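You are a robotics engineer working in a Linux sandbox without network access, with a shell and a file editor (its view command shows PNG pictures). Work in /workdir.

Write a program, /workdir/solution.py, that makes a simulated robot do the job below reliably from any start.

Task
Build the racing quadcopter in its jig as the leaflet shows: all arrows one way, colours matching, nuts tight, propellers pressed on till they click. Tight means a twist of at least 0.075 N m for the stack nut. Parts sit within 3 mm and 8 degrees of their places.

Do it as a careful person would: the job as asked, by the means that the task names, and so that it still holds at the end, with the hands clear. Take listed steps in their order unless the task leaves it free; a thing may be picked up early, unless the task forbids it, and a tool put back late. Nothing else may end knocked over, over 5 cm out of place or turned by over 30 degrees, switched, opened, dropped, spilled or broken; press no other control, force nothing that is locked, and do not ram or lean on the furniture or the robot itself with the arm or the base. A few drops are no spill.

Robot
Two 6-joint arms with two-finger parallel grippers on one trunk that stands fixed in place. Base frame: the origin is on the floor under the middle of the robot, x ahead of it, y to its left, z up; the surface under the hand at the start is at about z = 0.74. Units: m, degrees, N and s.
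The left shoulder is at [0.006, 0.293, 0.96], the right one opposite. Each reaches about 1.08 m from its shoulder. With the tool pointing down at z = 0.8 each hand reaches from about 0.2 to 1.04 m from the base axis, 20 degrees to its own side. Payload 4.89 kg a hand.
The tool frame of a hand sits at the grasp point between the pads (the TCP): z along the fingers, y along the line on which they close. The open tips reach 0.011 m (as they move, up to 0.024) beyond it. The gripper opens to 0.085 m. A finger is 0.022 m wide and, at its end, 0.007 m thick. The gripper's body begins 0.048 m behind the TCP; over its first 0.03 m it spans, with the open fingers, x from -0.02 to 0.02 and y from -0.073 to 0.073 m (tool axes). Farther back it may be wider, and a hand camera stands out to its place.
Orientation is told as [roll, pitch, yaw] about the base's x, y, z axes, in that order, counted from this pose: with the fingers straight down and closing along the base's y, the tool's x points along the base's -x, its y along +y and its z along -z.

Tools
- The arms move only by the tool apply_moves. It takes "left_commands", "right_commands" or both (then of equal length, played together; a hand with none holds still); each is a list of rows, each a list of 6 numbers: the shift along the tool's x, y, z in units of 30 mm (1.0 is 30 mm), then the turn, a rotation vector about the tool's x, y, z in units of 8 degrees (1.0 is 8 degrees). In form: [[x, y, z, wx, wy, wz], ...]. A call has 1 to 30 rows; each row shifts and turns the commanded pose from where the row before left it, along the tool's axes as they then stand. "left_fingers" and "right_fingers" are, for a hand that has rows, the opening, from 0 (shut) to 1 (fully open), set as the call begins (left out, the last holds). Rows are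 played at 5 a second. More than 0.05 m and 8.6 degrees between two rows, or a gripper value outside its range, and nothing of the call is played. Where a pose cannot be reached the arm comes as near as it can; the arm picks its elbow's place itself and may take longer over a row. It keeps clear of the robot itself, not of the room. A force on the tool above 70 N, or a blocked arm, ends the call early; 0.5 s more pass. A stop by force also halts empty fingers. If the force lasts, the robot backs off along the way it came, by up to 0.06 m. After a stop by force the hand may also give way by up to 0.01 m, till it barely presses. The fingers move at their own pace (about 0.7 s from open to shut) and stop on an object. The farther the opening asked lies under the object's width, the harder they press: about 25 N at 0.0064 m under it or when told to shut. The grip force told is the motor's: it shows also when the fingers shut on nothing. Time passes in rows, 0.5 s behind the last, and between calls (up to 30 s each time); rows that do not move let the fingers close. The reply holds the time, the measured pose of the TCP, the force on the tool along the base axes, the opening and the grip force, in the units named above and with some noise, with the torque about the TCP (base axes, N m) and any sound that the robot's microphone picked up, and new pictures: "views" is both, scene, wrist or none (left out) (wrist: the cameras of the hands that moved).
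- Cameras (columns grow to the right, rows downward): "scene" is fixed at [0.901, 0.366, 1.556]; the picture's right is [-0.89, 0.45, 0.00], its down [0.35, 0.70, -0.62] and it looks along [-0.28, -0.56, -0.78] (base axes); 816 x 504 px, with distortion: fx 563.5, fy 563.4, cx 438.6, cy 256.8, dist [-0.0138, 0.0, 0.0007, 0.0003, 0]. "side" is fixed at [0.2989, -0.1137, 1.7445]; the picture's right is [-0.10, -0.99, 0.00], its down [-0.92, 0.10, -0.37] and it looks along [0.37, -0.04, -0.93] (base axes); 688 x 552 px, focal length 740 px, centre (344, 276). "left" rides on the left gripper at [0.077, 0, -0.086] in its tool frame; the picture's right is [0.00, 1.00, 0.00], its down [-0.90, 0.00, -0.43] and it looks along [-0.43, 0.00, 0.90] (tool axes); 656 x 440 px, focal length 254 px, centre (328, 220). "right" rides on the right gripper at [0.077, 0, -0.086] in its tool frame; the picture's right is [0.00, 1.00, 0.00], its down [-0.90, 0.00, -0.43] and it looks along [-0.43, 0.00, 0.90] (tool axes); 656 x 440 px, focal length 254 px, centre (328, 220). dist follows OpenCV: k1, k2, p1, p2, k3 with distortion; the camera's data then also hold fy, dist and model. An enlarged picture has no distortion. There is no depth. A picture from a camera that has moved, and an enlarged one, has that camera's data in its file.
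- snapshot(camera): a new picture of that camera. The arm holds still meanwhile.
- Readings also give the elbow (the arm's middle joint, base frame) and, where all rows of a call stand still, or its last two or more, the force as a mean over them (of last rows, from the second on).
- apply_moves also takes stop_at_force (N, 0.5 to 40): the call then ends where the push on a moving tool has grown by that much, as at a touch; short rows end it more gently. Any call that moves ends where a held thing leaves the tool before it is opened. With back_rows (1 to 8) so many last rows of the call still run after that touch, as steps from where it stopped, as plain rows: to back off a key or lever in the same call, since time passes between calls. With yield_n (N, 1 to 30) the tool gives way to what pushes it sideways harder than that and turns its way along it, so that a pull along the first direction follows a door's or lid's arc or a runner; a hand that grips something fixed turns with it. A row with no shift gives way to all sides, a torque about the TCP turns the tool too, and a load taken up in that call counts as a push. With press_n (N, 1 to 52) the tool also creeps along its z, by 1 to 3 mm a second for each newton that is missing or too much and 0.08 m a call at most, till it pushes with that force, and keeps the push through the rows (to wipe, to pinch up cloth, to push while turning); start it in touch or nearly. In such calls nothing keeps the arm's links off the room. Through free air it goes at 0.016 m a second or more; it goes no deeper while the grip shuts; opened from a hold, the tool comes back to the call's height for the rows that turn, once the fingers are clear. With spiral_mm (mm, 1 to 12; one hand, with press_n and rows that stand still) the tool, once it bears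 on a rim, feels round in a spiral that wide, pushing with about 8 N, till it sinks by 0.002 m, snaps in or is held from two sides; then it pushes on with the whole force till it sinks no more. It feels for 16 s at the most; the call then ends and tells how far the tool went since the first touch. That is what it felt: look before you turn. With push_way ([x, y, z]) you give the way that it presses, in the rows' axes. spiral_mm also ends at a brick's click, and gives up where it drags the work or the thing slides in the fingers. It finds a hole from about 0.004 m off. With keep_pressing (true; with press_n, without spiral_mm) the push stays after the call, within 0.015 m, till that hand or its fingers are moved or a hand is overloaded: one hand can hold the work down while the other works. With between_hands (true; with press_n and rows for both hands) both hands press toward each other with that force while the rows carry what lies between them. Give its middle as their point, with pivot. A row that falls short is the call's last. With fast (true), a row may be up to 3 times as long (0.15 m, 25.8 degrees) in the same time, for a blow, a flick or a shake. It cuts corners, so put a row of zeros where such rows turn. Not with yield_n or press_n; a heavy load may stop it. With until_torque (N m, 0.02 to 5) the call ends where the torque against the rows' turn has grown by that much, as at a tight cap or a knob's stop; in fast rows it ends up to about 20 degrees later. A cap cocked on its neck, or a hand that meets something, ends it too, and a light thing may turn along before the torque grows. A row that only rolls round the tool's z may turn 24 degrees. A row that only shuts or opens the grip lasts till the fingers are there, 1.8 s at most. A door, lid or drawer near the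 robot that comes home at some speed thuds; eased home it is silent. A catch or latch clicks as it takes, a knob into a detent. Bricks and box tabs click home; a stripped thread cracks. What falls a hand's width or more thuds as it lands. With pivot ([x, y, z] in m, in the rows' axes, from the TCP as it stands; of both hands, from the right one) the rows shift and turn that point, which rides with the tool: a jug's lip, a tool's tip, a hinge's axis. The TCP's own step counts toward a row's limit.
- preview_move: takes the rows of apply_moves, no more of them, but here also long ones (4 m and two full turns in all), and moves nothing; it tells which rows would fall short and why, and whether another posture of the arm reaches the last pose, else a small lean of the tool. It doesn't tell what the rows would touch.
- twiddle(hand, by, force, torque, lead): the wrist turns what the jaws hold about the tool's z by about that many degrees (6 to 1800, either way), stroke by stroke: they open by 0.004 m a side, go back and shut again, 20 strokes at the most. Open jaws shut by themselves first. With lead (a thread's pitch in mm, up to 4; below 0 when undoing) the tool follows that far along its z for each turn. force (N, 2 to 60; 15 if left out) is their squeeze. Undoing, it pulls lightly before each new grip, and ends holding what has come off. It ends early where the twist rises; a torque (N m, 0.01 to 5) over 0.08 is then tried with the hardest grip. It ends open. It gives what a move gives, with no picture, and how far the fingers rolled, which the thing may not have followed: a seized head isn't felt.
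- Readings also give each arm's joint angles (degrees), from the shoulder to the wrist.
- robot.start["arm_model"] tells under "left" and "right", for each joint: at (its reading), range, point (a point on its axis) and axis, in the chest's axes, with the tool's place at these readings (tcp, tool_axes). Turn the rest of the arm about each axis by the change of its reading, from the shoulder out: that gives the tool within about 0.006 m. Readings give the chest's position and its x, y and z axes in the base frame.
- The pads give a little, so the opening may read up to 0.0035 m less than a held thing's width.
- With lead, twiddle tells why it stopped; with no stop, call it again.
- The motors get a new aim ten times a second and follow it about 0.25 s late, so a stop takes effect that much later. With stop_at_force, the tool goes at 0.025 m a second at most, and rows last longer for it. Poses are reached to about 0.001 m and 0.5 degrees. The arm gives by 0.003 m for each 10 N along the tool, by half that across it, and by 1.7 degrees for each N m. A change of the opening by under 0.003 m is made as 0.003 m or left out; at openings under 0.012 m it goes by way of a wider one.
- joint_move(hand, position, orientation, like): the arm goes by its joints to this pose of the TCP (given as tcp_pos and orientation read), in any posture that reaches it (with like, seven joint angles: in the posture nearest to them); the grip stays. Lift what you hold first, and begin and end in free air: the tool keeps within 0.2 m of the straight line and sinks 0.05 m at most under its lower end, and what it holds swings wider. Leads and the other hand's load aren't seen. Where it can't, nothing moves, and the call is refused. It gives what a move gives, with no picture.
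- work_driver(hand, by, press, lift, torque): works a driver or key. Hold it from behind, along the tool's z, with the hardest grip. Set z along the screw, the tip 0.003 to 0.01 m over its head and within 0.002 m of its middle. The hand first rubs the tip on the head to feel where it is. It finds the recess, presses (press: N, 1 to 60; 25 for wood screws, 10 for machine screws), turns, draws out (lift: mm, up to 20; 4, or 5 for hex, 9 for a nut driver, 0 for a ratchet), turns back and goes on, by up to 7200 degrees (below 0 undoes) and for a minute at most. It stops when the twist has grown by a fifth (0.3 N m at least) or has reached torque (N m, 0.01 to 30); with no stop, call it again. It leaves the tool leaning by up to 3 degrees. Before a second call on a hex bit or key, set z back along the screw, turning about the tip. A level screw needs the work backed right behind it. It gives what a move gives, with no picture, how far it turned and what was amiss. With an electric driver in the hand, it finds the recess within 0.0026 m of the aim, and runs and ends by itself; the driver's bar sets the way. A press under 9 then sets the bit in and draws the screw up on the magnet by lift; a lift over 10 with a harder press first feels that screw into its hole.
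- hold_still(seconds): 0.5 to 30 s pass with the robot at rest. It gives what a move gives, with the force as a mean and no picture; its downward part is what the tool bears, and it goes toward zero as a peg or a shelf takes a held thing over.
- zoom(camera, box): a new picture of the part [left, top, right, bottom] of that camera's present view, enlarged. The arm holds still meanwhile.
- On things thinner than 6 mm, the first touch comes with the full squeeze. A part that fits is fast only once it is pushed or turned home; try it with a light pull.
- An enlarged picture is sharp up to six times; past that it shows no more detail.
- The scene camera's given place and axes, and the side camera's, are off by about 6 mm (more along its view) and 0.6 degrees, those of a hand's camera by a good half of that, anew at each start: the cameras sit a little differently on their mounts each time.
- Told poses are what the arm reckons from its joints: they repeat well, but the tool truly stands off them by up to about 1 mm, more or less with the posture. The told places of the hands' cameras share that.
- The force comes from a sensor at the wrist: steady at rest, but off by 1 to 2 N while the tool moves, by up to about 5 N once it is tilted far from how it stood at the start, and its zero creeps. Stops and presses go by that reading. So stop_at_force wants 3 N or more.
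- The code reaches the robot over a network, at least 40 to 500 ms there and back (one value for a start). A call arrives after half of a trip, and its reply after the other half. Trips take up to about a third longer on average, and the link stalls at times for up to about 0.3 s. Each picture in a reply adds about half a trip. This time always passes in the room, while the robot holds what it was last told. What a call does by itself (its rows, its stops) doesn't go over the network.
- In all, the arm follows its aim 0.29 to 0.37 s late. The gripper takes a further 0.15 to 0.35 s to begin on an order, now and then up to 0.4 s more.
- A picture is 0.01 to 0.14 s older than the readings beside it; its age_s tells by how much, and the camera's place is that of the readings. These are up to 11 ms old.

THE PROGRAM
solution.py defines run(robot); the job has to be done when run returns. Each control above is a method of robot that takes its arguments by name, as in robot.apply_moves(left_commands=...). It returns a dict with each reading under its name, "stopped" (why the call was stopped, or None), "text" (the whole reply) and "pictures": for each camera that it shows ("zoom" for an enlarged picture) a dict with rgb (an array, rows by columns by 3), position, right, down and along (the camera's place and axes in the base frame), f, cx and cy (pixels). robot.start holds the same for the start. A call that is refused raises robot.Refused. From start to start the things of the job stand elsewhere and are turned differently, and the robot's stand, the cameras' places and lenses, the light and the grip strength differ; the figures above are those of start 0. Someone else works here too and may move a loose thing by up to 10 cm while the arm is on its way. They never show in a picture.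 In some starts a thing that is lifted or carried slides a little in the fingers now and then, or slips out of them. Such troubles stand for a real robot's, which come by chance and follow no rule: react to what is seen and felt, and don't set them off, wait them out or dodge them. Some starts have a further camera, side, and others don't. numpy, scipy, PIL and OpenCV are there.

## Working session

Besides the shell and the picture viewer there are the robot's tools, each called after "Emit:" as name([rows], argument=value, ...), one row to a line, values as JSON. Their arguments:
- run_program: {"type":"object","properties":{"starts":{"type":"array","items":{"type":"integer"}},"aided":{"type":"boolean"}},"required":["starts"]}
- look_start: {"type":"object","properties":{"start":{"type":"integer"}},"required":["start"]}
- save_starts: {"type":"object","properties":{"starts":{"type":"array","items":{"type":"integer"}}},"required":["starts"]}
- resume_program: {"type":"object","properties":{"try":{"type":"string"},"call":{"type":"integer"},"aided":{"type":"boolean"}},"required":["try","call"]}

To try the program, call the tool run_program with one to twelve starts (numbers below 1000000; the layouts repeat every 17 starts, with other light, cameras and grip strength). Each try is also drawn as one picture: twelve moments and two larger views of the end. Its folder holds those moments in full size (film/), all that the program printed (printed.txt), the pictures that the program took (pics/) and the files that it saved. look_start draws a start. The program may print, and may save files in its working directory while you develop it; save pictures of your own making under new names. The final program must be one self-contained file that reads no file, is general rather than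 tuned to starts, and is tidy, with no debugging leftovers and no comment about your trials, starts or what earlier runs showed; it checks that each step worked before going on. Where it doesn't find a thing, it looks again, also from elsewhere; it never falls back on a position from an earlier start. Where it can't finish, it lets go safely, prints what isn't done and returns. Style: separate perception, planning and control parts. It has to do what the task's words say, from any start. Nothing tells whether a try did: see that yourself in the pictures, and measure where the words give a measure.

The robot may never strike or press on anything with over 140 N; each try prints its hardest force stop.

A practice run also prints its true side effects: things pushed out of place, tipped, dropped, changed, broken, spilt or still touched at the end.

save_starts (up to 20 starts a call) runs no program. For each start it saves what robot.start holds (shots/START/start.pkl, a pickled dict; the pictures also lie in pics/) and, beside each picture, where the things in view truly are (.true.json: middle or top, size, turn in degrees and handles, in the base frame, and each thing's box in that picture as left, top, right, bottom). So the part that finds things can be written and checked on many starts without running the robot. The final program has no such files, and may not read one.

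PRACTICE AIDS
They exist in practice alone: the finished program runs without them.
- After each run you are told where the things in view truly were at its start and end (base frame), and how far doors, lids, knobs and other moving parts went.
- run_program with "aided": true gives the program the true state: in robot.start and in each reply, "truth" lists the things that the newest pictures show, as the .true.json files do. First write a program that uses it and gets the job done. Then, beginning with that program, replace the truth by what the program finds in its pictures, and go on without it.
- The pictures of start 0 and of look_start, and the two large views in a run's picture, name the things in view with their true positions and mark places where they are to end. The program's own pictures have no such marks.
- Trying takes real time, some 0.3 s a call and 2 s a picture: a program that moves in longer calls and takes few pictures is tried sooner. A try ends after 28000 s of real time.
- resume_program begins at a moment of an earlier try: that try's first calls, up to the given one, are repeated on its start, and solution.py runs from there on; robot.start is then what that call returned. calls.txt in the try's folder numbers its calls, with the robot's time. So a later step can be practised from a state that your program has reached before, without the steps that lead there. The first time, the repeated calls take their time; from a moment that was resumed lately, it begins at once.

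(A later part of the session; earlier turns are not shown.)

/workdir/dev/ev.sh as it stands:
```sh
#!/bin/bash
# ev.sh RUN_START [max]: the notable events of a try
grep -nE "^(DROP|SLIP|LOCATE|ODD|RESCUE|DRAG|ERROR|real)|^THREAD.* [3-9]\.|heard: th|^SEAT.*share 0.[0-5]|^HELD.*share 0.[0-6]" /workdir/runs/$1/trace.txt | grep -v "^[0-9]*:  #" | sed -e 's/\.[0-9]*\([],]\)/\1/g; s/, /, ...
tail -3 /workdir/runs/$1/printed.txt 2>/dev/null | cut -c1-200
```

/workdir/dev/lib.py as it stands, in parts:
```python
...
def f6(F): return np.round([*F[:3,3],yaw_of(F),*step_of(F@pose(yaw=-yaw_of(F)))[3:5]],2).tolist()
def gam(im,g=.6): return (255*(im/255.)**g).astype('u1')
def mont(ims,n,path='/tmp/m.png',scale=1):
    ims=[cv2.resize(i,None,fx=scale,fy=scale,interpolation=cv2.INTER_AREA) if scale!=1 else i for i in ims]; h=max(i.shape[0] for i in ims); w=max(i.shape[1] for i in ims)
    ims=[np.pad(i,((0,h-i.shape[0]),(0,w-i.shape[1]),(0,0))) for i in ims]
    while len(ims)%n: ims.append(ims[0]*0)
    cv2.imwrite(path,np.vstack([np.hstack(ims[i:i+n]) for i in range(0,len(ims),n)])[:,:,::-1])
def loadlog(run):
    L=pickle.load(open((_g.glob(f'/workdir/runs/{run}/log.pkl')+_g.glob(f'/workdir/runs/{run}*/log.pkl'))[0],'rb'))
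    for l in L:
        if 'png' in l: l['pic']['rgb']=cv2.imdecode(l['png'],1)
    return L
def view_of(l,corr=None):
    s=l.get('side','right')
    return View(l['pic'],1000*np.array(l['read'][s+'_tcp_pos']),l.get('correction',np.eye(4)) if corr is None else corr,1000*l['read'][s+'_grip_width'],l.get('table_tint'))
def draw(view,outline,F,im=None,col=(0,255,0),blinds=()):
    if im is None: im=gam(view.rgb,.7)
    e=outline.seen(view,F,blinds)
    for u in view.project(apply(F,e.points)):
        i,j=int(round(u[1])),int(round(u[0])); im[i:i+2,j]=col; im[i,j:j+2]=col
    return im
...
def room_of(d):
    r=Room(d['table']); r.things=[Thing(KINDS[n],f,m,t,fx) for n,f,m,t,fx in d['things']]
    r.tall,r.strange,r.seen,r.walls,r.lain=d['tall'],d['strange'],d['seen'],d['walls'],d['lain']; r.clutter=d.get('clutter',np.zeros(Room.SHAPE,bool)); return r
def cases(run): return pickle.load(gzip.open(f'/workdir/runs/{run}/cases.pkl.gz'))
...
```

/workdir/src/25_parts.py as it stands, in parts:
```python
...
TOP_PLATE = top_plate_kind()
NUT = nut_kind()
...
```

```bash
cd /workdir; cat src/47_stray.py
```

```text
# ======================================================================================
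# Perception: locating a stray part, one that has fallen and lies anyhow
# ======================================================================================

STRAY_REACHES = (4.0, 2.8, 2.0, 1.4, 1.0, 0.7, 0.6)
# The rounds of the rough search: poses kept, points scored, and the steps in mm and degrees.
ROUGH_ROUNDS = ((300, 70, 3.5, 12.0), (70, 200, 1.8, 7.0), (24, 600, 0.8, 3.5))


def off_table(view):
    """For each pixel: -1 on the lit table, 1 on other things, and between in what may be shade."""
    bare = bare_table(view)
    light = np.log(view.blurred(1.4).mean(-1) + 6.0)
    usual = light
    for margin in (9.0, 0.1, 0.1):
        weight = (bare & (light > usual - margin)) + 1e-4
        usual = cv2.blur(light * weight, (121, 121)) / cv2.blur(weight, (121, 121))
    return np.where(bare, np.interp(light - usual, (-0.35, -0.12), (0.0, -1.0)), 1.0)


def changes(view, earlier, level):
    """For each pixel: 1 where it differs from an earlier picture, 0 in new shade, else below 0."""
    pixels = np.dstack(np.meshgrid(*(np.arange(size) for size in view.rgb.shape[1::-1])))
    places = earlier.project(view.on_level(pixels, level)).astype(np.float32)
    before = np.log(cv2.remap(earlier.blurred(0.7), places, None, cv2.INTER_LINEAR,
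                              borderMode=cv2.BORDER_REPLICATE) + 10.0)
    now = np.log(view.blurred(0.7) + 10.0)
    now -= np.median(now - before, axis=(0, 1))
    square = np.ones((3, 3))
    nearest = np.clip(now, cv2.erode(before, square), cv2.dilate(before, square))
    change = cv2.blur(now - nearest, (3, 3))
    light, tint = change.mean(-1), change[..., [0, 2]] - change[..., [1]]
    shade = np.clip(tint @ SHADOW_TINT / (SHADOW_TINT @ SHADOW_TINT), 0.0, np.maximum(-light, 0.0))
    painted = np.linalg.norm(tint - shade[..., None] * SHADOW_TINT, axis=-1)
    by_tint = np.interp(painted - 0.2 * np.maximum(-light, 0.0), (0.05, 0.16), (-0.7, 1.0))
    by_light = np.interp(light, (-1.0, -0.5, -0.15, -0.08, 0.08, 0.16),
                         (0.6, 0.0, -0.1, -0.7, -0.7, 1.0))
    return np.maximum(by_tint, by_light)


def roofs(view, things):
    """For each pixel, the height below which the things hide what lies there."""
    slices = [(thing.frame[2, 3] + z, apply(thing.frame, rim_at(solid, z)))
              for thing in things for solid in thing.kind.body
              for z in np.linspace(solid.foot, solid.top, 4)]
    heights = np.zeros(view.rgb.shape[:2], np.float32)
    for height, corners in sorted(slices, key=lambda piece: piece[0]):
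        if apply(inverse(view.frame), corners)[:, 2].min() > 10.0:
            cv2.fillConvexPoly(heights, np.round(view.project(corners)).astype(np.int32), height)
    return heights


class Evidence:
    """How much the pixels of some pictures speak for a stray; earlier ones show no stray."""

    def __init__(self, room, views, earlier):
        self.room, self.layers = room, []
        self.floor = np.full(room.SHAPE, room.table)
        for jig in (thing for thing in room.things if thing.kind is JIG):
            local = apply(inverse(jig.frame), np.dstack([room.places, self.floor]))
            tops = [solid.top * (beside(solid, local) < -3.0) for solid in JIG.solids]
            self.floor += np.max(tops, axis=0)
        for index, view in enumerate(views):
            pixels = np.dstack(np.meshgrid(*(np.arange(size) for size in view.rgb.shape[1::-1])))
            ground = view.on_level(pixels, room.table)
            votes = off_table(view)
            if earlier:
                changed = changes(view, earlier[index], room.table + 20.0)
                votes = np.where(votes < 1.0, np.minimum(votes, changed), changed)
                known = silhouettes(view, [thing for thing in room.things if not thing.fixed], 1.0)
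            else:
                known = silhouettes(view, room.things, 1.0) | room.clutter[room.cells(ground)]
            votes = np.where(known, np.minimum(votes, 0.0), votes) * view.shows(ground)
            self.layers.append((view, votes.astype(np.float32), roofs(view, room.things)))

    def votes(self, points):
        """For each picture, its camera's place and its votes at these points."""
        for view, votes, roof in self.layers:
            pixels = np.clip(view.project(points) + 0.5, 0, PICTURE_SIZE - 1).astype(np.int32)
            at = pixels[..., 1], pixels[..., 0]
            yield view.frame[:3, 3], votes[at] * (points[..., 2] > roof[at] - 2.0)

    def likely_places(self, middle, half):
        """The places near a point at which most pictures show something new."""
        across, heights = np.arange(-half, half, 3.0), self.room.table + np.arange(3.0, 110.0, 3.0)
        grid = np.meshgrid(middle[0] + across, middle[1] + across, heights)
        places = np.stack(grid, -1).reshape(-1, 3)
        return places[sum(votes for _, votes in self.votes(places)) > 1.5]

    def sunk(self, points):
        """How far points lie within the table or the jig, up to 3 mm."""
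        return np.clip(self.floor[self.room.cells(points)] - 1.5 - points[..., 2], 0.0, 3.0)

    def score(self, kind, frames, count):
        """For each pose, the area of the part's picture that the pixels bear out (square mm)."""
        points, normals, area = kind.surface
        turns = frames[:, :3, :3].transpose(0, 2, 1)
        points, normals = points[:count] @ turns + frames[:, None, :3, 3], normals[:count] @ turns
        total = -self.sunk(points)
        for eye, votes in self.votes(points):
            facing = normals @ unit(eye - points.mean(1))[..., None]
            total += votes * np.maximum(facing[..., 0], 0.0) / len(self.layers)
        return area * total.mean(1)

    def fill(self, kind, frame):
        """How far the pixels bear out the exact silhouette of a part's body; about one at best."""
        total = 0.0
        for view, votes, roof in self.layers:
            mask = np.zeros(votes.shape, np.uint8)
            for solid in kind.body:
                corners = view.project(apply(frame, rim_at(solid, solid.foot, solid.top)))
                cv2.fillConvexPoly(mask, cv2.convexHull(np.int32(8 * corners)), 1, shift=3)
            centre = apply(frame, kind.centre)
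            total += votes[(mask > 0) & (roof < centre[2] + 4.0)].sum() / view.density(centre) ** 2
        sunk = self.sunk(apply(frame, kind.surface.points)).mean()
        return 4.0 * (total / len(self.layers) / kind.surface.area - sunk)


def turned_about(frames, centre, turns, shifts):
    """The poses, each turned about a point in its own axes and shifted."""
    result = frames.copy()
    result[:, :3, :3] = frames[:, :3, :3] @ turns.as_matrix()
    result[:, :3, 3] += (frames[:, :3, :3] - result[:, :3, :3]) @ centre + shifts
    return result


def distinct(kind, frames, count):
    """The first so many of the poses that are not much the same as one before them."""
    points = kind.surface.points
    axes = np.sqrt(3.0) * np.diag(points.std(0))
    ends = axes @ frames[:, :3, :3].transpose(0, 2, 1)
    spans = np.einsum("nki,nkj->nij", ends, ends).reshape(-1, 9) / axes.max()
    marks = np.hstack([frames[:, :3, :3] @ points.mean(0) + frames[:, :3, 3], spans])
    chosen, free = [], np.ones(len(frames), bool)
    while free.any() and len(chosen) < count:
        chosen.append(free.argmax())
        free &= np.linalg.norm(marks - marks[chosen[-1]], axis=1) > 2.0 + 0.2 * axes.max()
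    return frames[chosen]


def rough_poses(evidence, kind, places):
    """The poses in which a part best fills what is new in the pictures, the best first."""
    chance, count = np.random.default_rng(0), 30000
    turns = Rotation.from_quat(chance.normal(size=(count, 4)))
    frames = turned_about(np.tile(pose(*-kind.centre), (count, 1, 1)), kind.centre, turns,
                          chance.choice(places, count))
    scores = evidence.score(kind, frames, 50)
    for kept, points, shift, turn in ROUGH_ROUNDS:
        frames = distinct(kind, frames[np.argsort(-scores)[:3000]], kept)
        scores = evidence.score(kind, frames, points)
        for _ in range(60):
            size = chance.uniform(0.1, 1.0, (len(frames), 3))
            turns = Rotation.from_rotvec(chance.normal(0, turn * size), degrees=True)
            tried = turned_about(frames, kind.centre, turns, chance.normal(0, shift * size))
            gained = evidence.score(kind, tried, points)
            frames[gained > scores], scores = tried[gained > scores], np.maximum(gained, scores)
    good = np.argsort(-scores)[:np.sum(scores > 0.6 * scores.max())]
    return distinct(kind, frames[good], 5 if kind.symmetry else 2)


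def turned_over(kind, frame):
    return frame @ pose(*kind.centre) @ nudge([0, 0, 0, 180, 0, 0]) @ pose(*-kind.centre)


def lookalikes(kind, frame):
    """The turns of a part about its centre that would leave its silhouette much the same."""
    if kind in MOTOR_ARM.values():
        turns = [leaning(pitch) @ nudge([0, 0, 0, roll, 0, 0])
                 for roll in range(0, 360, 20) for pitch in (0, -5, 5, -10, 10)]
    elif kind.symmetry:
        turns = [pose(yaw=yaw) @ nudge([0, 0, 0, roll, 0, 0])
                 for yaw in range(0, kind.symmetry, 90) for roll in (0, 180)]
    else:
        turns = [np.eye(4), *(pose(yaw=137.5 * index) @ leaning(math.degrees(math.acos(height)))
                              for index, height in enumerate(np.linspace(0.95, -1.0, 24)))]
    return [frame @ pose(*kind.centre) @ turn @ pose(*-kind.centre) for turn in turns]


def lies_at(thing, place):
    """Whether a part lies in a pose, give or take what pictures cannot tell."""
    kind, error = thing.kind, inverse(place) @ thing.frame
    if np.linalg.norm(apply(error, kind.centre) - kind.centre) > 2.4:
        return False
    if not kind.symmetry:
        return tilt_of(error) < 12.0
    return tilt_of(error) < 2.5 and abs(wrap(yaw_of(error) * 360.0 / kind.symmetry)) < 8.0


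def locate(room, kind, views, earlier, middle, half, seats=()):
    """A part of this kind that is new within half of a point, or None. It may be on a seat."""
    evidence = Evidence(room, views, earlier)
    places = evidence.likely_places(middle, half)
    starts = [other for frame in (rough_poses(evidence, kind, places) if len(places) > 8 else ())
              for other in lookalikes(kind, frame)]
    if not starts and not seats:
        return None
    spread = np.array([3, 3, 3, 8, 8, 8] if kind.symmetry else [1.5, 1.5, 1.5, 20, 20, 0])
    chance, about, blinds, ranked = np.random.default_rng(0), pose(*kind.centre), room.blinds(), []
    full_support = len(kind.all_round.edges.points) * len(views)
    for attempt in range(5):
        starts.sort(key=lambda start: -evidence.score(kind, start[None], 600)[0])
        for start in [*seats, *starts[:24 if kind.symmetry else 40]]:
            fit = refine(views, kind.all_round, start, spread, STRAY_REACHES, blinds, about, 0.7)
            ranked.append((fit.support / full_support + evidence.fill(kind, fit.frame), fit))
        ranked.sort(key=lambda entry: -entry[0])
        best = ranked[0][1]
        if attempt and best.share > 0.86:
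            break
        starts = lookalikes(kind, best.frame) + [
            fit.frame @ about @ nudge(chance.normal(0.0, 0.8 * spread)) @ inverse(about)
            for _, fit in ranked[:4] for _ in range(3)]
    if earlier:
        before = refine(earlier, kind.all_round, best.frame, spread / 6, STRAY_REACHES[3:], blinds,
                        about, 0.7)
        is_new = before.share < best.share - 0.2
    else:
        is_new = evidence.score(kind, best.frame[None], 900)[0] > 0.025 * kind.surface.area
    note("LOCATE", kind.name, f"{f6(best.frame)} tilt {tilt_of(best.frame):.0f} edges {best.support / full_support:.2f} filled {4.0 * evidence.score(kind, best.frame[None], 900)[0] / kind.surface.area:.2f} before {before.share if earlier else 0:.2f}", best)
    if not is_new or best.share < 0.72 or best.support < 0.08 * full_support:
        return None
    same_both_ways = kind is SLEEVE and tilt_of(best.frame) > 90.0
    return Thing(kind, turned_over(kind, best.frame) if same_both_ways else best.frame)


def is_upright(view, kind, frame):
    """Whether a part seen at frame shows its top rather than its underside."""
    top, underside = (refine([view], kind.all_round, other, [1, 1, 0.1, 0, 0, 1], FINE_REACHES)
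                      for other in (frame, turned_over(kind, frame)))
    note("UPRIGHT", kind.name, f"{top.support} {underside.support}")
    return top.support > underside.support - 15
```

```bash
cd /workdir; cat > /tmp/a.py <<'E'
exec(open('/workdir/dev/lib.py').read())
L=loadlog('030_start60')
P=[(i,l) for i,l in enumerate(L) if 'pic' in l]
print(len(L),len(P))
ims=[gam(l['pic']['rgb'],.7) for i,l in P if i in (927,953,965,937,967,969)]
print([i for i,l in P][-12:])
ims=[gam(l['pic']['rgb'],.7) for i,l in P[-11:-10]+P[-5:-2]]
mont(ims,2)
E
python3 /tmp/a.py
```

```text
282 282
[270, 271, 272, 273, 274, 275, 276, 277, 278, 279, 280, 281]
```

View /tmp/m.png

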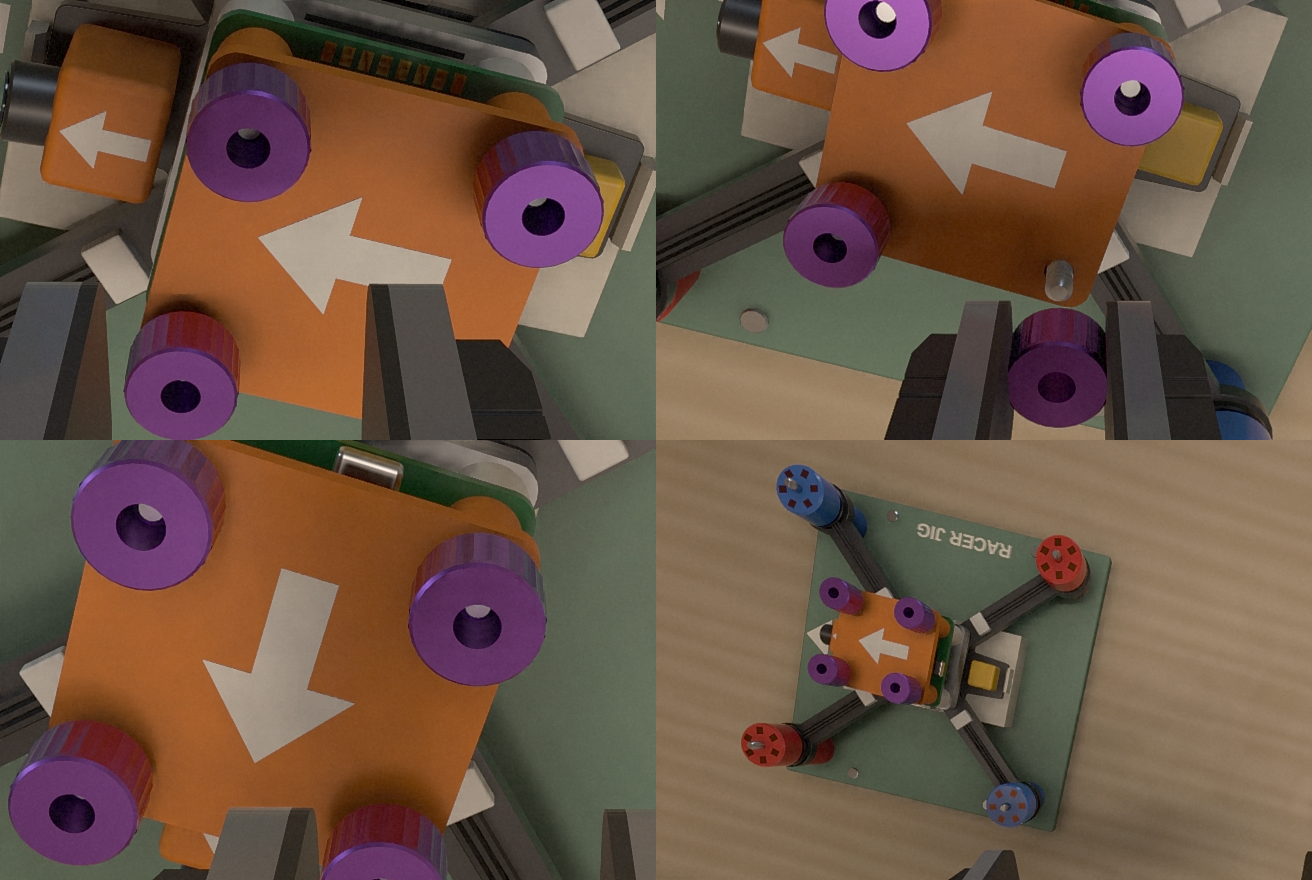

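```bash
cd /workdir; cat dev/x_cases.py; cat > /tmp/a.py <<'E'
exec(open('/workdir/dev/lib.py').read())
L=loadlog('030_start60')
C=cases('030_start60')
c=C['C'][-1] if isinstance(C,dict) else C[0][-1]
print(c.keys())
print([f6(s) for s in c['seats']])
r=room_of(c['room'])
for t in r.things:
    if t.fixed: print(t.kind.name,f6(t.frame))
v=view_of(L[278])
im=draw(v,NUT.outline,c['seats'][0])
for t in r.things:
    if t.fixed and t.kind in (NUT,TOP_PLATE): draw(v,t.kind.outline,t.frame,im,(0,255,255))
mont([im],1,scale=1.5)
E
python3 /tmp/a.py
```

```text
# practice only: keeps what locate and the rescue planners were given
_locate=locate; _CASES=[]; _PLANS=[]; _look=Hand.look; _stand=Rescuer.stand_up
def _room(r): return dict(things=[(t.kind.name,t.frame.copy(),t.merit,t.tint,t.fixed) for t in r.things],tall=r.tall.copy(),strange=r.strange.copy(),seen=r.seen.copy(),clutter=r.clutter.copy(),walls=list(r.walls),lain=list(r.lain),table=r.table)
def _lk(self,points=None):
    v=_look(self,points); v.index=len(_LOG)-1; return v
Hand.look=_lk
def locate(room,kind,views,earlier,middle,half,seats=()):
    note('CASE',kind.name,len(_CASES))
    _CASES.append(dict(kind=kind.name,pics=[v.index for v in views],ref=earlier and [v.index for v in earlier],room=_room(room),middle=middle,half=half,seats=seats))
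    return _locate(room,kind,views,earlier,middle,half,seats)
def _st(self,thing,spurned):
    note('PLAN',thing.kind.name,len(_PLANS))
    _PLANS.append(dict(kind=thing.kind.name,frame=thing.frame.copy(),spurned=list(spurned),room=_room(self.room),model=self.scout.right.link.readings['arm_model'],chest=self.scout.right.link.readings['chest position']))
    return _stand(self,thing,spurned)
Rescuer.stand_up=_st
_save0=_save
def _save():
    import gzip; _save0(); _pk.dump((_CASES,_PLANS),gzip.open('cases.pkl.gz','wb',1))
dict_keys(['kind', 'pics', 'ref', 'room', 'middle', 'half', 'seats'])
[[686.47, -264.84, 809.5, -102.57, 0.0, 0.0]]
jig [666.01, -281.06, 740.81, -103.03, 0.0, 0.0]
bottom plate [662.59, -280.01, 763.4, -102.57, 0.0, 0.0]
red motor arm [664.45, -281.22, 765.26, -57.38, 0.0, 0.0]
blue motor arm [665.12, -281.26, 765.27, -148.13, 0.0, 0.0]
red motor arm [664.29, -281.54, 765.41, 121.64, 0.0, 0.0]
blue motor arm [664.6, -280.78, 765.45, 31.71, 0.0, 0.0]
speed controller [664.26, -281.73, 770.86, -102.88, 0.0, 0.0]
spacer sleeve [679.49, -304.93, 779.22, -102.95, 0.0, 0.0]
spacer sleeve [641.26, -295.32, 779.54, -102.75, 0.0, 0.0]
spacer sleeve [649.08, -257.31, 779.54, -102.7, 0.0, 0.0]
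spacer sleeve [688.51, -265.14, 779.47, 151.94, 0.0, 0.0]
flight controller [664.79, -280.41, 791.52, -102.96, 0.0, 0.0]
top plate [664.66, -281.36, 793.78, -102.9, 0.0, 0.0]
stack nut [679.25, -304.71, 809.27, -102.91, 0.0, 0.0]
stack nut [648.13, -256.74, 809.53, -102.06, 0.0, 0.0]
stack nut [639.71, -295.26, 809.56, -101.83, 0.0, 0.0]
```

View /tmp/m.png

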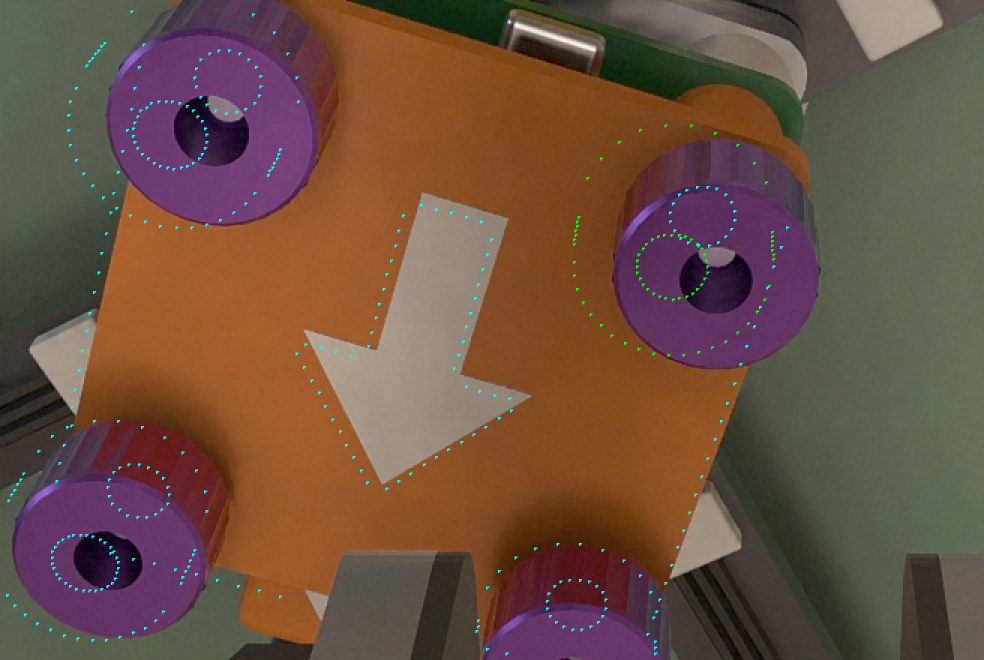

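```bash
cd /workdir; dev/ev.sh 030_start74 120 | cut -c1-200 | tail -75
```

```text
593:SLIP spacer sleeve [747,-108,803,-7,0,-0]
601:LOCATE spacer sleeve [798,-57,751,-38,172,-21] tilt 174 e 0.56 f 0.40 b 0.00 s 0.93
879:DROP red propeller nook -109 40 z 10
881:SLIP red propeller [727,-83,749,-12,-0,0]
889:LOCATE red propeller [726,-80,739,167,0,0] tilt 1 e 0.54 f 1.09 b 0.06 s 0.99
938:DROP blue propeller nook 60 -55 z 46
940:SLIP blue propeller [597,-228,785,-81,-0,0]
948:LOCATE blue propeller [597,-228,769,97,0,0] tilt 1 e 0.60 f 1.26 b 0.24 s 0.98
950:DRAG blue propeller right [600,-227,806,110,0,0] [19,-33,0]
965:LOCATE blue propeller [604,-256,754,83,22,31] tilt 39 e 0.49 f 1.00 b 0.12 s 0.96
967:DRAG blue propeller right [606,-256,793,-154,0,0] [-10,-37,0]
982:LOCATE blue propeller [605,-259,752,83,21,25] tilt 33 e 0.51 f 1.04 b 0.10 s 0.97
984:RESCUE blue propeller right [618,-254,779,88,0,27] [570,-374,770,-10,2,11] 8
1004:LOCATE blue propeller [558,-371,739,-10,-0,0] tilt 0 e 0.60 f 1.28 b 0.00 s 0.98
1016:DROP blue propeller 0.29
1018:SLIP blue propeller [565,-307,787,-34,-0,0]
1030:ODD blue propeller [[558,-384],[1004,-469],[855,-453],[1024,-3]]
1038:LOCATE blue propeller [556,-382,739,170,-0,0] tilt 0 e 0.60 f 1.29 b 0.00 s 0.98
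1082:ODD red propeller [[727,-80],[1029,-2],[940,-24],[1004,-469],[855,-453]]
1090:LOCATE red propeller [727,-80,739,167,0,-0] tilt 0 e 0.59 f 1.22 b 0.00 s 0.99
1092:DRAG red propeller right [728,-82,776,-133,0,0] [23,6,0]
1107:LOCATE red propeller [750,-74,739,167,0,0] tilt 1 e 0.52 f 1.06 b 0.17 s 0.99
1138:DROP red propeller nook 109 40 z 56
1140:SLIP red propeller [680,-297,796,167,-0,0]
1148:LOCATE red propeller [655,-267,753,175,5,-11] tilt 13 e 0.53 f 1.24 b 0.18 s 0.99
1150:RESCUE red propeller right [653,-270,778,-4,6,-1] [649,-408,766,-12,0,3] 6
1170:LOCATE red propeller [648,-407,739,168,-0,-0] tilt 0 e 0.62 f 1.32 b 0.00 s 1.00
1218:DROP blue propeller nook 109 -40 z 56
1220:SLIP blue propeller [601,-279,796,167,0,-0]
1228:LOCATE blue propeller [647,-263,763,-157,-146,58] tilt 157 e 0.63 f 1.13 b 0.20 s 0.96
1230:DRAG blue propeller right [651,-257,790,-140,0,0] [-10,-37,0]
1244:LOCATE blue propeller [652,-268,761,-65,-144,-97] tilt 175 e 0.62 f 1.17 b 0.17 s 0.95
1246:RESCUE blue propeller right [654,-271,774,134,18,16] [663,-421,796,-42,50,56] 84
1266:LOCATE blue propeller [685,-448,739,-41,-0,0] tilt 0 e 0.60 f 1.26 b 0.00 s 0.98
1279:DROP blue propeller 0.53
1281:SLIP blue propeller [727,-257,829,-50,-0,0]
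1289:LOCATE blue propeller [690,-225,787,76,4,-17] tilt 18 e -0.15 f 0.84 b 0.27 s 0.48
1294:ODD blue propeller [[794,-208],[729,-343],[589,-321],[919,-493],[1004,-469],[1029,-2],[943,-17]]
1302:LOCATE blue propeller [730,-327,749,-162,1,17] tilt 17 e 0.51 f 1.20 b 0.00 s 0.96
1304:RESCUE blue propeller right [734,-329,777,-162,1,17] [742,-499,767,-17,0,0] 0
1316:LOCATE blue propeller [730,-327,748,16,2,16] tilt 17 e 0.47 f 1.23 b 0.00 s 0.90
1318:RESCUE blue propeller right [742,-326,772,16,2,16] [742,-499,765,-17,0,0] 0
1330:LOCATE blue propeller [730,-326,748,-164,2,16] tilt 17 e 0.47 f 1.24 b 0.00 s 0.90
1332:RESCUE blue propeller right [745,-325,771,-164,2,16] [730,-495,765,-17,0,0] 0
1344:LOCATE blue propeller [730,-326,748,-164,2,16] tilt 17 e 0.46 f 1.24 b 0.00 s 0.90
1346:RESCUE blue propeller right [745,-325,772,17,-3,35] [747,-501,768,-17,8,26] 8
1358:LOCATE blue propeller [732,-328,745,19,-30,-1] tilt 31 e 0.47 f 1.16 b 0.00 s 0.91
1360:DRAG blue propeller right [733,-328,784,-143,0,0] [12,0,0]
1375:LOCATE blue propeller [735,-328,745,-157,-30,-3] tilt 31 e 0.48 f 1.16 b 0.00 s 0.92
1377:DRAG blue propeller right [737,-328,784,-128,0,0] [12,0,0]
1391:LOCATE blue propeller [734,-351,765,29,7,12] tilt 14 e -0.03 f 0.77 b 0.00 s 0.58
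1399:LOCATE blue propeller [707,-259,765,134,-19,5] tilt 20 e -0.19 f 0.65 b 0.45 s 0.39
1404:ODD blue propeller [[734,-339],[793,-207],[587,-311],[928,-488],[1004,-469],[1029,-2],[943,-17]]
1412:LOCATE blue propeller [741,-329,745,-152,-31,-6] tilt 32 e 0.47 f 1.14 b 0.00 s 0.91
1414:DRAG blue propeller right [742,-328,784,-112,0,0] [12,0,0]
1428:LOCATE blue propeller [754,-330,743,29,-21,-3] tilt 22 e 0.44 f 1.22 b 0.00 s 0.89
1430:DRAG blue propeller right [755,-331,782,-146,0,0] [12,0,0]
1444:LOCATE blue propeller [758,-328,741,-149,-8,3] tilt 9 e 0.53 f 1.28 b 0.00 s 0.94
1446:RESCUE blue propeller right [757,-325,770,30,-3,-5] [733,-478,769,-16,-3,-11] 2
1467:LOCATE blue propeller [737,-479,738,-15,-0,0] tilt 0 e 0.60 f 1.30 b 0.00 s 0.99
1496:LOCATE blue propeller [773,5,739,-156,0,0] tilt 0 e 0.62 f 1.30 b 0.00 s 0.99
1525:LOCATE blue propeller [774,6,739,-158,-0,0] tilt 0 e 0.62 f 1.30 b 0.00 s 0.99
1554:LOCATE blue propeller [774,5,738,-158,-0,-0] tilt 0 e 0.61 f 1.30 b 0.00 s 0.99
1583:LOCATE blue propeller [773,6,739,-158,-0,0] tilt 0 e 0.62 f 1.30 b 0.00 s 0.99
1612:LOCATE blue propeller [773,6,739,-159,-0,0] tilt 0 e 0.62 f 1.30 b 0.00 s 0.99
1641:LOCATE blue propeller [773,5,739,-158,-0,-0] tilt 0 e 0.62 f 1.30 b 0.00 s 1.00
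1670:LOCATE blue propeller [773,6,739,21,-0,0] tilt 0 e 0.62 f 1.30 b 0.00 s 0.99
1699:LOCATE blue propeller [773,6,739,-158,-0,0] tilt 0 e 0.61 f 1.30 b 0.00 s 0.99
1728:LOCATE blue propeller [773,6,739,-158,-0,0] tilt 0 e 0.62 f 1.30 b 0.00 s 0.99
1757:LOCATE blue propeller [774,6,738,-158,-0,0] tilt 0 e 0.62 f 1.30 b 0.00 s 0.99
1786:LOCATE blue propeller [773,6,738,-158,-0,0] tilt 0 e 0.62 f 1.30 b 0.00 s 0.99
1815:LOCATE blue propeller [774,5,739,21,-0,0] tilt 0 e 0.61 f 1.30 b 0.00 s 0.99
1816:ERROR Traceback (most recent call last):
1827:real 3071
Stopped by Trouble('a blue propeller could not be fitted'). Not fitted: blue propeller.
```

```bash
cd /workdir; dev/ev.sh 030_start73 120 | cut -c1-200 | tail -22; grep -hE "^(TARGET|DEPTH|SEAT)" runs/030_start7[45]/trace.txt | grep -A2 -B0 "TARGET" | grep -B1 -A1 "DEPTH stack" | cut -c1-110 | head -40
```

```text
525:LOCATE spacer sleeve [308,-308,756,-107,11,-116] tilt 117 e -0.42 f 0.40 b 0.00 s 0.27
533:LOCATE spacer sleeve [342,-74,775,-104,92,-17] tilt 94 e -0.44 f 0.70 b 0.00 s 0.21
568:ODD spacer sleeve [[284,-232],[270,-451],[265,-461],[402,60],[293,28],[1055,-551],[316,-308],[1050,-583],[443,250],[279,258],[
576:LOCATE spacer sleeve [265,-310,797,-138,19,66] tilt 69 e -0.26 f 0.41 b 0.00 s 0.30
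584:LOCATE spacer sleeve [273,-417,758,78,14,65] tilt 67 e -0.59 f 0.75 b 0.00 s 0.20
592:LOCATE spacer sleeve [272,-428,771,19,-105,43] tilt 114 e -0.52 f 0.67 b 0.00 s 0.25
600:LOCATE spacer sleeve [374,129,809,-175,-26,-114] tilt 118 e -0.32 f 0.45 b 0.00 s 0.21
615:LOCATE spacer sleeve [1094,-552,745,10,86,-26] tilt 90 e -0.46 f 0.96 b 0.00 s 0.23
623:LOCATE spacer sleeve [297,-321,755,137,-104,47] tilt 115 e -0.46 f 0.72 b 0.00 s 0.30
631:LOCATE spacer sleeve [1070,-545,749,-138,-15,-113] tilt 115 e -0.49 f 0.82 b 0.00 s 0.14
639:LOCATE spacer sleeve [685,-302,780,72,-65,27] tilt 71 e -0.04 f -0.67 b 0.54 s 0.56
674:ODD spacer sleeve [[313,-333],[364,-115],[268,-94],[343,-210],[257,-316],[270,167],[724,175],[912,161],[462,467],[738,327]]
682:LOCATE spacer sleeve [298,-327,753,-171,64,-27] tilt 70 e -0.49 f 0.75 b 0.00 s 0.27
690:LOCATE spacer sleeve [329,-188,750,53,-84,16] tilt 86 e -0.46 f 0.64 b 0.00 s 0.24
705:LOCATE spacer sleeve [315,-253,754,123,-123,28] tilt 127 e -0.40 f 0.65 b 0.00 s 0.33
713:LOCATE spacer sleeve [299,-321,747,-129,72,5] tilt 72 e -0.42 f 0.43 b 0.00 s 0.20
728:LOCATE spacer sleeve [745,232,757,-177,-21,-110] tilt 113 e -0.37 f 0.81 b 0.00 s 0.31
736:LOCATE spacer sleeve [914,216,747,118,-1,1] tilt 2 e -0.19 f 0.55 b 0.00 s 0.49
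744:LOCATE spacer sleeve [690,-292,785,35,91,-48] tilt 104 e -0.09 f -0.60 b 0.54 s 0.51
745:ERROR Traceback (most recent call last):
761:real 1064
Stopped by Trouble('a spacer sleeve was not found'). Not fitted: spacer sleeve, spacer sleeve, spacer sleeve, flight controller, top plate, stack nut, stack nut, stack nut, stack nut, red propeller, b
TARGET bottom plate [0.49, -0.27, -0.07, -0.1, 0.0, 0.0] share 0.86 sup 112
DEPTH stack nut [0.17, -0.13, 3.69, 0.1, 0.0, -0.1]
SEAT stack nut [0.51, -0.27, -0.11, 0.0, 0.0, 0.0] share 0.89 sup 56
TARGET bottom plate [1.23, -0.53, -0.11, 1.16, 0.0, 0.0] share 0.94 sup 67
DEPTH stack nut [0.01, 0.17, 4.37, -0.06, 0.1, 0.1]
SEAT stack nut [-0.8, -0.04, 0.57, 0.0, 0.0, 0.0] share 0.95 sup 66
TARGET bottom plate [-0.96, -0.34, -0.08, -0.63, 0.0, 0.0] share 0.98 sup 43
DEPTH stack nut [-0.33, -0.34, 4.37, -0.13, -0.2, -0.1]
SEAT stack nut [0.11, -0.62, 0.07, 0.0, 0.0, 0.0] share 0.96 sup 68
TARGET bottom plate [0.41, -0.27, -0.18, -0.49, 0.0, 0.0] share 0.90 sup 79
DEPTH stack nut [-0.03, -0.09, 4.32, -0.34, -0.0, -0.3]
SEAT stack nut [0.12, -0.22, 0.29, 0.0, 0.0, 0.0] share 0.93 sup 63
--
TARGET bottom plate [0.07, -0.24, 0.02, -1.48, 0.0, 0.0] share 0.91 sup 138
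DEPTH stack nut [0.07, -0.3, 4.02, 0.15, 0.1, -0.1]
SEAT stack nut [1.11, -0.8, -0.2, 0.0, 0.0, 0.0] share 0.89 sup 56
TARGET bottom plate [0.24, 0.03, -0.09, -1.12, 0.0, 0.0] share 0.86 sup 42
DEPTH stack nut [-0.08, -0.42, 4.39, -0.13, 0.1, -0.0]
SEAT stack nut [-0.1, -0.1, 0.85, 0.0, 0.0, 0.0] share 0.97 sup 70
TARGET bottom plate [-0.48, 1.41, 0.02, 0.27, 0.0, 0.0] share 0.93 sup 22
DEPTH stack nut [-0.2, -0.4, 4.45, 0.13, 0.2, 0.0]
SEAT stack nut [0.16, -0.67, -0.56, 0.0, 0.0, 0.0] share 0.92 sup 61
TARGET bottom plate [0.16, -1.05, -0.01, -0.2, 0.0, 0.0] share 0.92 sup 84
DEPTH stack nut [0.37, -0.36, 4.2, -0.2, -0.2, 0.0]
SEAT stack nut [0.49, 0.05, 0.38, 0.0, 0.0, 0.0] share 0.95 sup 65
```

```bash
cd /workdir; sed -n 1228,1302p runs/030_start74/trace.txt | cut -c1-200 | grep -v "pic[0-9]" ; sed -n 1468,1496p runs/030_start74/trace.txt | grep -E "^[A-Z]" | cut -c1-150; grep -nE "^(SEAT|TARGET|DEPTH|STRAIGHT)" runs/030_start74/trace.txt | tail -32 | head -22 | cut -c1-120
```

```text
LOCATE blue propeller [647.59, -263.93, 763.02, -157.51, -146.19, 58.5] tilt 157 edges 0.63 filled 1.13 before 0.20 share 0.96 sup 609
PLAN blue propeller 8
DRAG blue propeller right [651.98, -257.89, 790.66, -140.3, 0.0, 0.0] [-10.0, -37.0, 0.0]
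  #947 t=2413.2 apply r 20 {'right_fingers': 0.0} p=[652.7, -258.3, 818.8] o=[-0.2, 0.0, -140.5] F=[0.3, -0.3, 0.5] w=0.0 g=21.2
  #948 t=2414.3 apply r 1  p=[652.5, -257.4, 815.8] o=[-0.2, -0.1, -140.5] F=[0.1, -0.5, 0.4] w=0.0 g=21.4
  #949 t=2415.6 apply r 2  p=[651.7, -257.9, 798.4] o=[0.4, 0.1, -140.1] F=[-0.5, -0.1, 0.4] w=0.0 g=21.0
  #950 t=2417.4 apply r 3 {'stop_at_force': 3.0} p=[652.0, -258.5, 790.9] o=[0.0, -0.3, -140.1] F=[0.3, -0.3, 1.0] w=0.0 g=20.8 stopped in row 3 (right hand): the force on the tool changed by as much 
  #951 t=2420.5 apply r 14 {'stop_at_force': 12.0} p=[645.1, -278.7, 793.0] o=[-0.4, 0.0, -140.1] F=[0.7, -0.3, 1.7] w=0.0 g=21.2 stopped in row 11 (right hand): the force on the tool changed by as mu
  #952 t=2422.6 apply r 6  p=[645.2, -279.1, 852.6] o=[-0.3, 0.0, -140.1] F=[-0.1, -0.6, -0.3] w=0.0 g=20.8
  #953 t=2427.5 apply r 20 {'right_fingers': 1.0} p=[752.4, -32.8, 941.3] o=[-0.2, 17.0, -0.2] F=[-0.5, -1.2, -0.5] w=85.1 g=0.0
  #955 t=2430.5 apply r 8 {'right_fingers': 1.0} p=[598.4, -182.2, 988.7] o=[0.2, -22.4, 0.1] F=[1.7, 1.1, 0.3] w=85.1 g=0.0
  #957 t=2433.5 apply r 8 {'right_fingers': 1.0} p=[758.3, -342.2, 933.4] o=[-0.1, 19.2, 0.2] F=[-1.6, -1.2, -1.1] w=85.1 g=0.0
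CASE blue propeller 21
LOCATE blue propeller [652.18, -268.43, 761.41, -65.56, -144.5, -97.99] tilt 175 edges 0.62 filled 1.17 before 0.17 share 0.95 sup 599
PLAN blue propeller 9
RESCUE blue propeller right [654.63, -271.3, 774.94, 134.01, 18.87, 16.92] [663.02, -421.53, 796.87, -42.0, 50.85, 56.48] 84
  #959 t=2445.3 apply r 20 {'right_fingers': 0.375} p=[654.9, -270.6, 825.3] o=[-0.8, -25.2, 133.8] F=[-0.1, -0.5, 0.2] w=32.5 g=0.0
  #960 t=2446.8 apply r 3  p=[655.2, -271.1, 794.7] o=[-1.1, -25.6, 134.4] F=[0.4, -1.0, 0.1] w=32.5 g=0.0
  #961 t=2448.8 apply r 5 {'stop_at_force': 4.0} p=[655.0, -271.4, 774.5] o=[-1.1, -25.6, 134.4] F=[0.2, -0.7, -0.2] w=32.5 g=0.0
  #962 t=2451.1 apply r 4 {'right_fingers': 0.0} p=[655.6, -271.4, 775.7] o=[-0.7, -25.1, 134.2] F=[-0.3, -1.2, 1.8] w=16.0 g=33.1
  #963 t=2452.8 apply r 4 {'stop_at_force': 10.0} p=[654.9, -271.0, 791.0] o=[-0.8, -25.1, 134.3] F=[0.5, -0.9, -1.0] w=16.0 g=32.8
  #964 t=2454.4 apply r 3  p=[654.5, -271.7, 840.8] o=[-0.8, -25.3, 134.3] F=[0.5, -0.1, -2.7] w=16.0 g=32.8
  #965 t=2461.0 apply r 29  p=[662.2, -421.2, 836.2] o=[2.5, 76.1, -39.9] F=[0.1, 0.0, -2.2] w=16.0 g=32.9
  #966 t=2462.1 apply r 1  p=[662.4, -422.1, 823.4] o=[1.1, 75.8, -41.2] F=[0.7, -0.3, -1.5] w=16.0 g=32.8
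  #967 t=2464.7 apply r 9 {'stop_at_force': 4.0} p=[662.3, -422.0, 797.6] o=[0.0, 76.0, -42.0] F=[-1.7, 0.7, -0.5] w=16.0 g=32.6 stopped in row 9 (right hand): the force on the tool changed by as much
  #968 t=2466.8 apply r 4 {'right_fingers': 0.375} p=[662.3, -422.0, 797.6] o=[0.0, 76.0, -41.9] F=[-1.0, 0.5, -1.6] w=31.6 g=0.0
  #969 t=2468.3 apply r 3  p=[694.7, -451.1, 808.6] o=[0.0, 75.9, -42.0] F=[-0.3, 1.2, -2.3] w=31.9 g=0.1
  #970 t=2469.6 apply r 2  p=[695.8, -450.8, 868.4] o=[-0.1, 75.9, -42.0] F=[-0.1, 0.3, -1.8] w=31.9 g=0.1
  #971 t=2473.3 apply r 14 {'right_fingers': 1.0} p=[741.9, -246.9, 932.4] o=[-0.1, 19.3, -0.2] F=[-0.6, -1.5, -1.4] w=85.1 g=0.2
  #973 t=2476.5 apply r 8 {'right_fingers': 1.0} p=[580.5, -408.0, 989.1] o=[0.1, -22.4, 0.1] F=[0.9, 1.2, 0.0] w=85.1 g=0.0
  #975 t=2479.5 apply r 8 {'right_fingers': 1.0} p=[741.0, -567.3, 933.0] o=[0.2, 19.2, 0.3] F=[-1.2, -0.9, -0.8] w=85.1 g=0.1
CASE blue propeller 22
LOCATE blue propeller [685.73, -448.4, 739.53, -41.05, -0.1, 0.2] tilt 0 edges 0.60 filled 1.26 before 0.00 share 0.98 sup 581
  #977 t=2488.2 apply r 8 {'right_fingers': 0.281} p=[686.4, -449.0, 821.8] o=[-0.3, 0.0, -40.9] F=[0.8, -0.6, 0.5] w=24.4 g=0.1
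CONFIRM blue propeller [-0.32, -0.04, -0.0, 0.08, 0.0, 0.0] share 0.99 sup 145
UPRIGHT blue propeller 197 125
  #979 t=2489.9 apply r 2  p=[685.4, -448.4, 782.4] o=[0.0, -0.1, -41.3] F=[0.0, -0.2, 0.7] w=24.4 g=0.1
  #980 t=2491.6 apply r 4 {'stop_at_force': 5.0} p=[685.4, -448.3, 766.7] o=[0.1, -0.1, -40.9] F=[-0.2, -0.3, 0.6] w=24.4 g=0.1
  #981 t=2493.7 apply r 4 {'right_fingers': 0.0} p=[685.4, -448.4, 766.7] o=[0.1, -0.1, -40.9] F=[-0.2, -0.1, 0.3] w=16.0 g=32.7
GRASP blue propeller [0.16, 0.0, -0.0, 0.05, -0.0, 0.0] share 0.96 sup 123
  #983 t=2495.5 apply r 2  p=[685.4, -448.4, 804.9] o=[0.1, -0.1, -40.9] F=[0.3, -0.6, 0.0] w=16.0 g=32.7
  #984 t=2497.3 apply r 5  p=[709.6, -339.4, 836.0] o=[0.0, 0.0, -46.4] F=[0.6, -0.4, 0.3] w=16.0 g=32.8
  #985 t=2498.8 apply r 3 {'right_fingers': 0.258} p=[727.3, -257.4, 856.7] o=[-0.1, -0.1, -50.4] F=[-0.2, -0.8, 0.1] w=21.6 g=0.0
DROP blue propeller 0.53
  #986 t=2500.1 apply r 2  p=[727.7, -257.3, 916.5] o=[0.0, -0.1, -50.4] F=[-0.1, -0.7, -0.7] w=21.6 g=0.2
SLIP blue propeller [727.32, -257.5, 829.76, -50.41, -0.13, 0.15]
  #987 t=2502.9 apply r 9 {'right_fingers': 1.0} p=[752.3, -33.1, 942.4] o=[-0.1, 16.8, 0.0] F=[-0.3, -1.3, -0.5] w=85.1 g=0.1
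  #989 t=2506.0 apply r 8 {'right_fingers': 1.0} p=[598.2, -182.5, 989.4] o=[0.3, -22.1, 0.0] F=[1.9, 1.0, 1.2] w=85.1 g=0.0
  #991 t=2508.9 apply r 8 {'right_fingers': 1.0} p=[758.8, -342.8, 932.8] o=[-0.1, 19.2, 0.0] F=[-1.4, -0.7, 0.0] w=85.1 g=0.1
CASE blue propeller 23
LOCATE blue propeller [690.52, -225.26, 787.26, 76.23, 4.48, -17.55] tilt 18 edges -0.15 filled 0.84 before 0.27 share 0.48 sup -143
  #993 t=2521.6 apply r 4 {'right_fingers': 1.0} p=[719.7, -257.6, 1002.4] o=[0.0, 9.2, 0.0] F=[-0.3, -0.9, -0.4] w=85.1 g=0.1
  #995 t=2523.9 apply r 5 {'right_fingers': 1.0} p=[849.0, -256.6, 1009.5] o=[-0.2, 6.9, 0.0] F=[-0.7, -0.5, -0.4] w=85.1 g=0.1
ODD blue propeller [[794.0, -208.0], [729.0, -343.0], [589.0, -321.0], [919.0, -493.0], [1004.0, -469.0], [1029.0, -2.0], [943.0, -17.0]]
  #997 t=2526.5 apply r 6 {'right_fingers': 1.0} p=[834.9, -99.1, 987.1] o=[-0.1, 3.5, 0.0] F=[0.1, -0.5, -0.3] w=85.1 g=0.0
  #999 t=2528.9 apply r 6 {'right_fingers': 1.0} p=[728.3, -208.4, 988.9] o=[0.4, -22.4, -0.4] F=[1.0, 0.6, 1.3] w=85.1 g=0.1
  #1001 t=2531.8 apply r 7 {'right_fingers': 1.0} p=[867.6, -357.0, 953.2] o=[0.1, 12.3, -0.1] F=[-0.1, -0.8, 0.1] w=85.1 g=0.0
CASE blue propeller 24
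LOCATE blue propeller [730.38, -327.64, 749.48, -162.91, 1.94, 17.17] tilt 17 edges 0.51 filled 1.20 before 0.00 share 0.96 sup 492
CONFIRM blue propeller [-0.02, 0.22, -0.0, 0.1, 0.0, 0.0] share 1.00 sup 148
UPRIGHT blue propeller 190 118
GRASP blue propeller [-0.11, -0.02, -0.0, 0.07, -0.0, -0.0] share 0.94 sup 119
HELD blue propeller [-0.45, -0.01, -0.02, 2.32, -0.64, 4.93] share 0.94 sup 112
TARGET blue motor arm [-3.05, 2.71, 0.01, -1.88, 0.0, 0.0] share 0.08 sup -125
CASE blue propeller 36
LOCATE blue propeller [773.98, 5.49, 739.03, -156.17, 0.02, 0.3] tilt 0 edges 0.62 filled 1.30 before 0.00 share 0.99 sup 598
754:DEPTH stack nut [0.01, 0.17, 4.37, -0.06, 0.1, 0.1]
763:SEAT stack nut [-0.8, -0.04, 0.57, 0.0, 0.0, 0.0] share 0.95 sup 66
783:TARGET bottom plate [-0.96, -0.34, -0.08, -0.63, 0.0, 0.0] share 0.98 sup 43
786:DEPTH stack nut [-0.33, -0.34, 4.37, -0.13, -0.2, -0.1]
795:SEAT stack nut [0.11, -0.62, 0.07, 0.0, 0.0, 0.0] share 0.96 sup 68
832:TARGET bottom plate [0.41, -0.27, -0.18, -0.49, 0.0, 0.0] share 0.90 sup 79
836:DEPTH stack nut [-0.03, -0.09, 4.32, -0.34, -0.0, -0.3]
845:SEAT stack nut [0.12, -0.22, 0.29, 0.0, 0.0, 0.0] share 0.93 sup 63
903:TARGET red motor arm [-0.82, 0.42, -0.03, -0.85, 0.0, 0.0] share 0.85 sup 70
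906:DEPTH red propeller [0.46, -0.0, 0.31, 0.01, 0.19, 0.0]
913:STRAIGHT red motor arm 1.0 0.0
917:SEAT red propeller [0.73, -0.5, -0.37, 0.29, 1.13, 0.73] share 0.97 sup 135
1052:TARGET blue motor arm [-0.82, -1.1, 0.06, -0.47, 0.0, 0.0] share 0.95 sup 95
1055:DEPTH blue propeller [0.4, 0.32, 0.4, -0.21, -0.17, 0.02]
1060:STRAIGHT blue motor arm -0.4 0.0
1064:SEAT blue propeller [-0.18, -0.2, -0.87, 0.08, 0.82, -0.22] share 0.93 sup 120
1184:TARGET red motor arm [-2.15, -0.91, 0.01, -1.61, 0.0, 0.0] share 0.90 sup 79
1187:DEPTH red propeller [0.68, -0.69, 0.31, -0.03, -0.28, 0.01]
1193:STRAIGHT red motor arm 1.7 2.0
1197:SEAT red propeller [-1.21, 0.3, -0.98, 0.7, -0.72, -0.68] share 0.96 sup 133
1481:TARGET blue motor arm [-3.05, 2.71, 0.01, -1.88, 0.0, 0.0] share 0.08 sup -125
1510:TARGET blue motor arm [-4.52, 2.58, 0.04, -1.73, 0.0, 0.0] share 0.04 sup -134
```

```bash
cd /workdir; cat > /tmp/a.py <<'E'
exec(open('/workdir/dev/lib.py').read())
L=loadlog('030_start74')
C,P=cases('030_start74')
ims=[]
for i,c in enumerate(C):
    print(i,c['kind'],c['pics'],c['ref'])
E
python3 /tmp/a.py | tail -32 | head -20
```

```text
16 red propeller [250, 251, 252] None
17 red propeller [253, 254, 255] [242, 243, 244]
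18 red propeller [260, 261, 262] [242, 243, 244]
19 red propeller [263, 264, 265] None
20 blue propeller [275, 276, 277] [270, 271, 272]
21 blue propeller [278, 279, 280] [270, 271, 272]
22 blue propeller [281, 282, 283] None
23 blue propeller [286, 287, 288] [270, 271, 272]
24 blue propeller [291, 292, 293] None
25 blue propeller [294, 295, 296] None
26 blue propeller [297, 298, 299] None
27 blue propeller [300, 301, 302] None
28 blue propeller [303, 304, 305] None
29 blue propeller [306, 307, 308] None
30 blue propeller [309, 310, 311] None
31 blue propeller [312, 313, 314] [270, 271, 272]
32 blue propeller [317, 318, 319] None
33 blue propeller [320, 321, 322] None
34 blue propeller [323, 324, 325] None
35 blue propeller [326, 327, 328] None
```

```bash
cd /workdir; cat > /tmp/a.py <<'E'
exec(open('/workdir/dev/lib.py').read())
L=loadlog('030_start74')
mont([gam(L[i]['pic']['rgb'],.7) for i in (271,276,279,287)],2)
E
python3 /tmp/a.py
```

```text
(no output)
```

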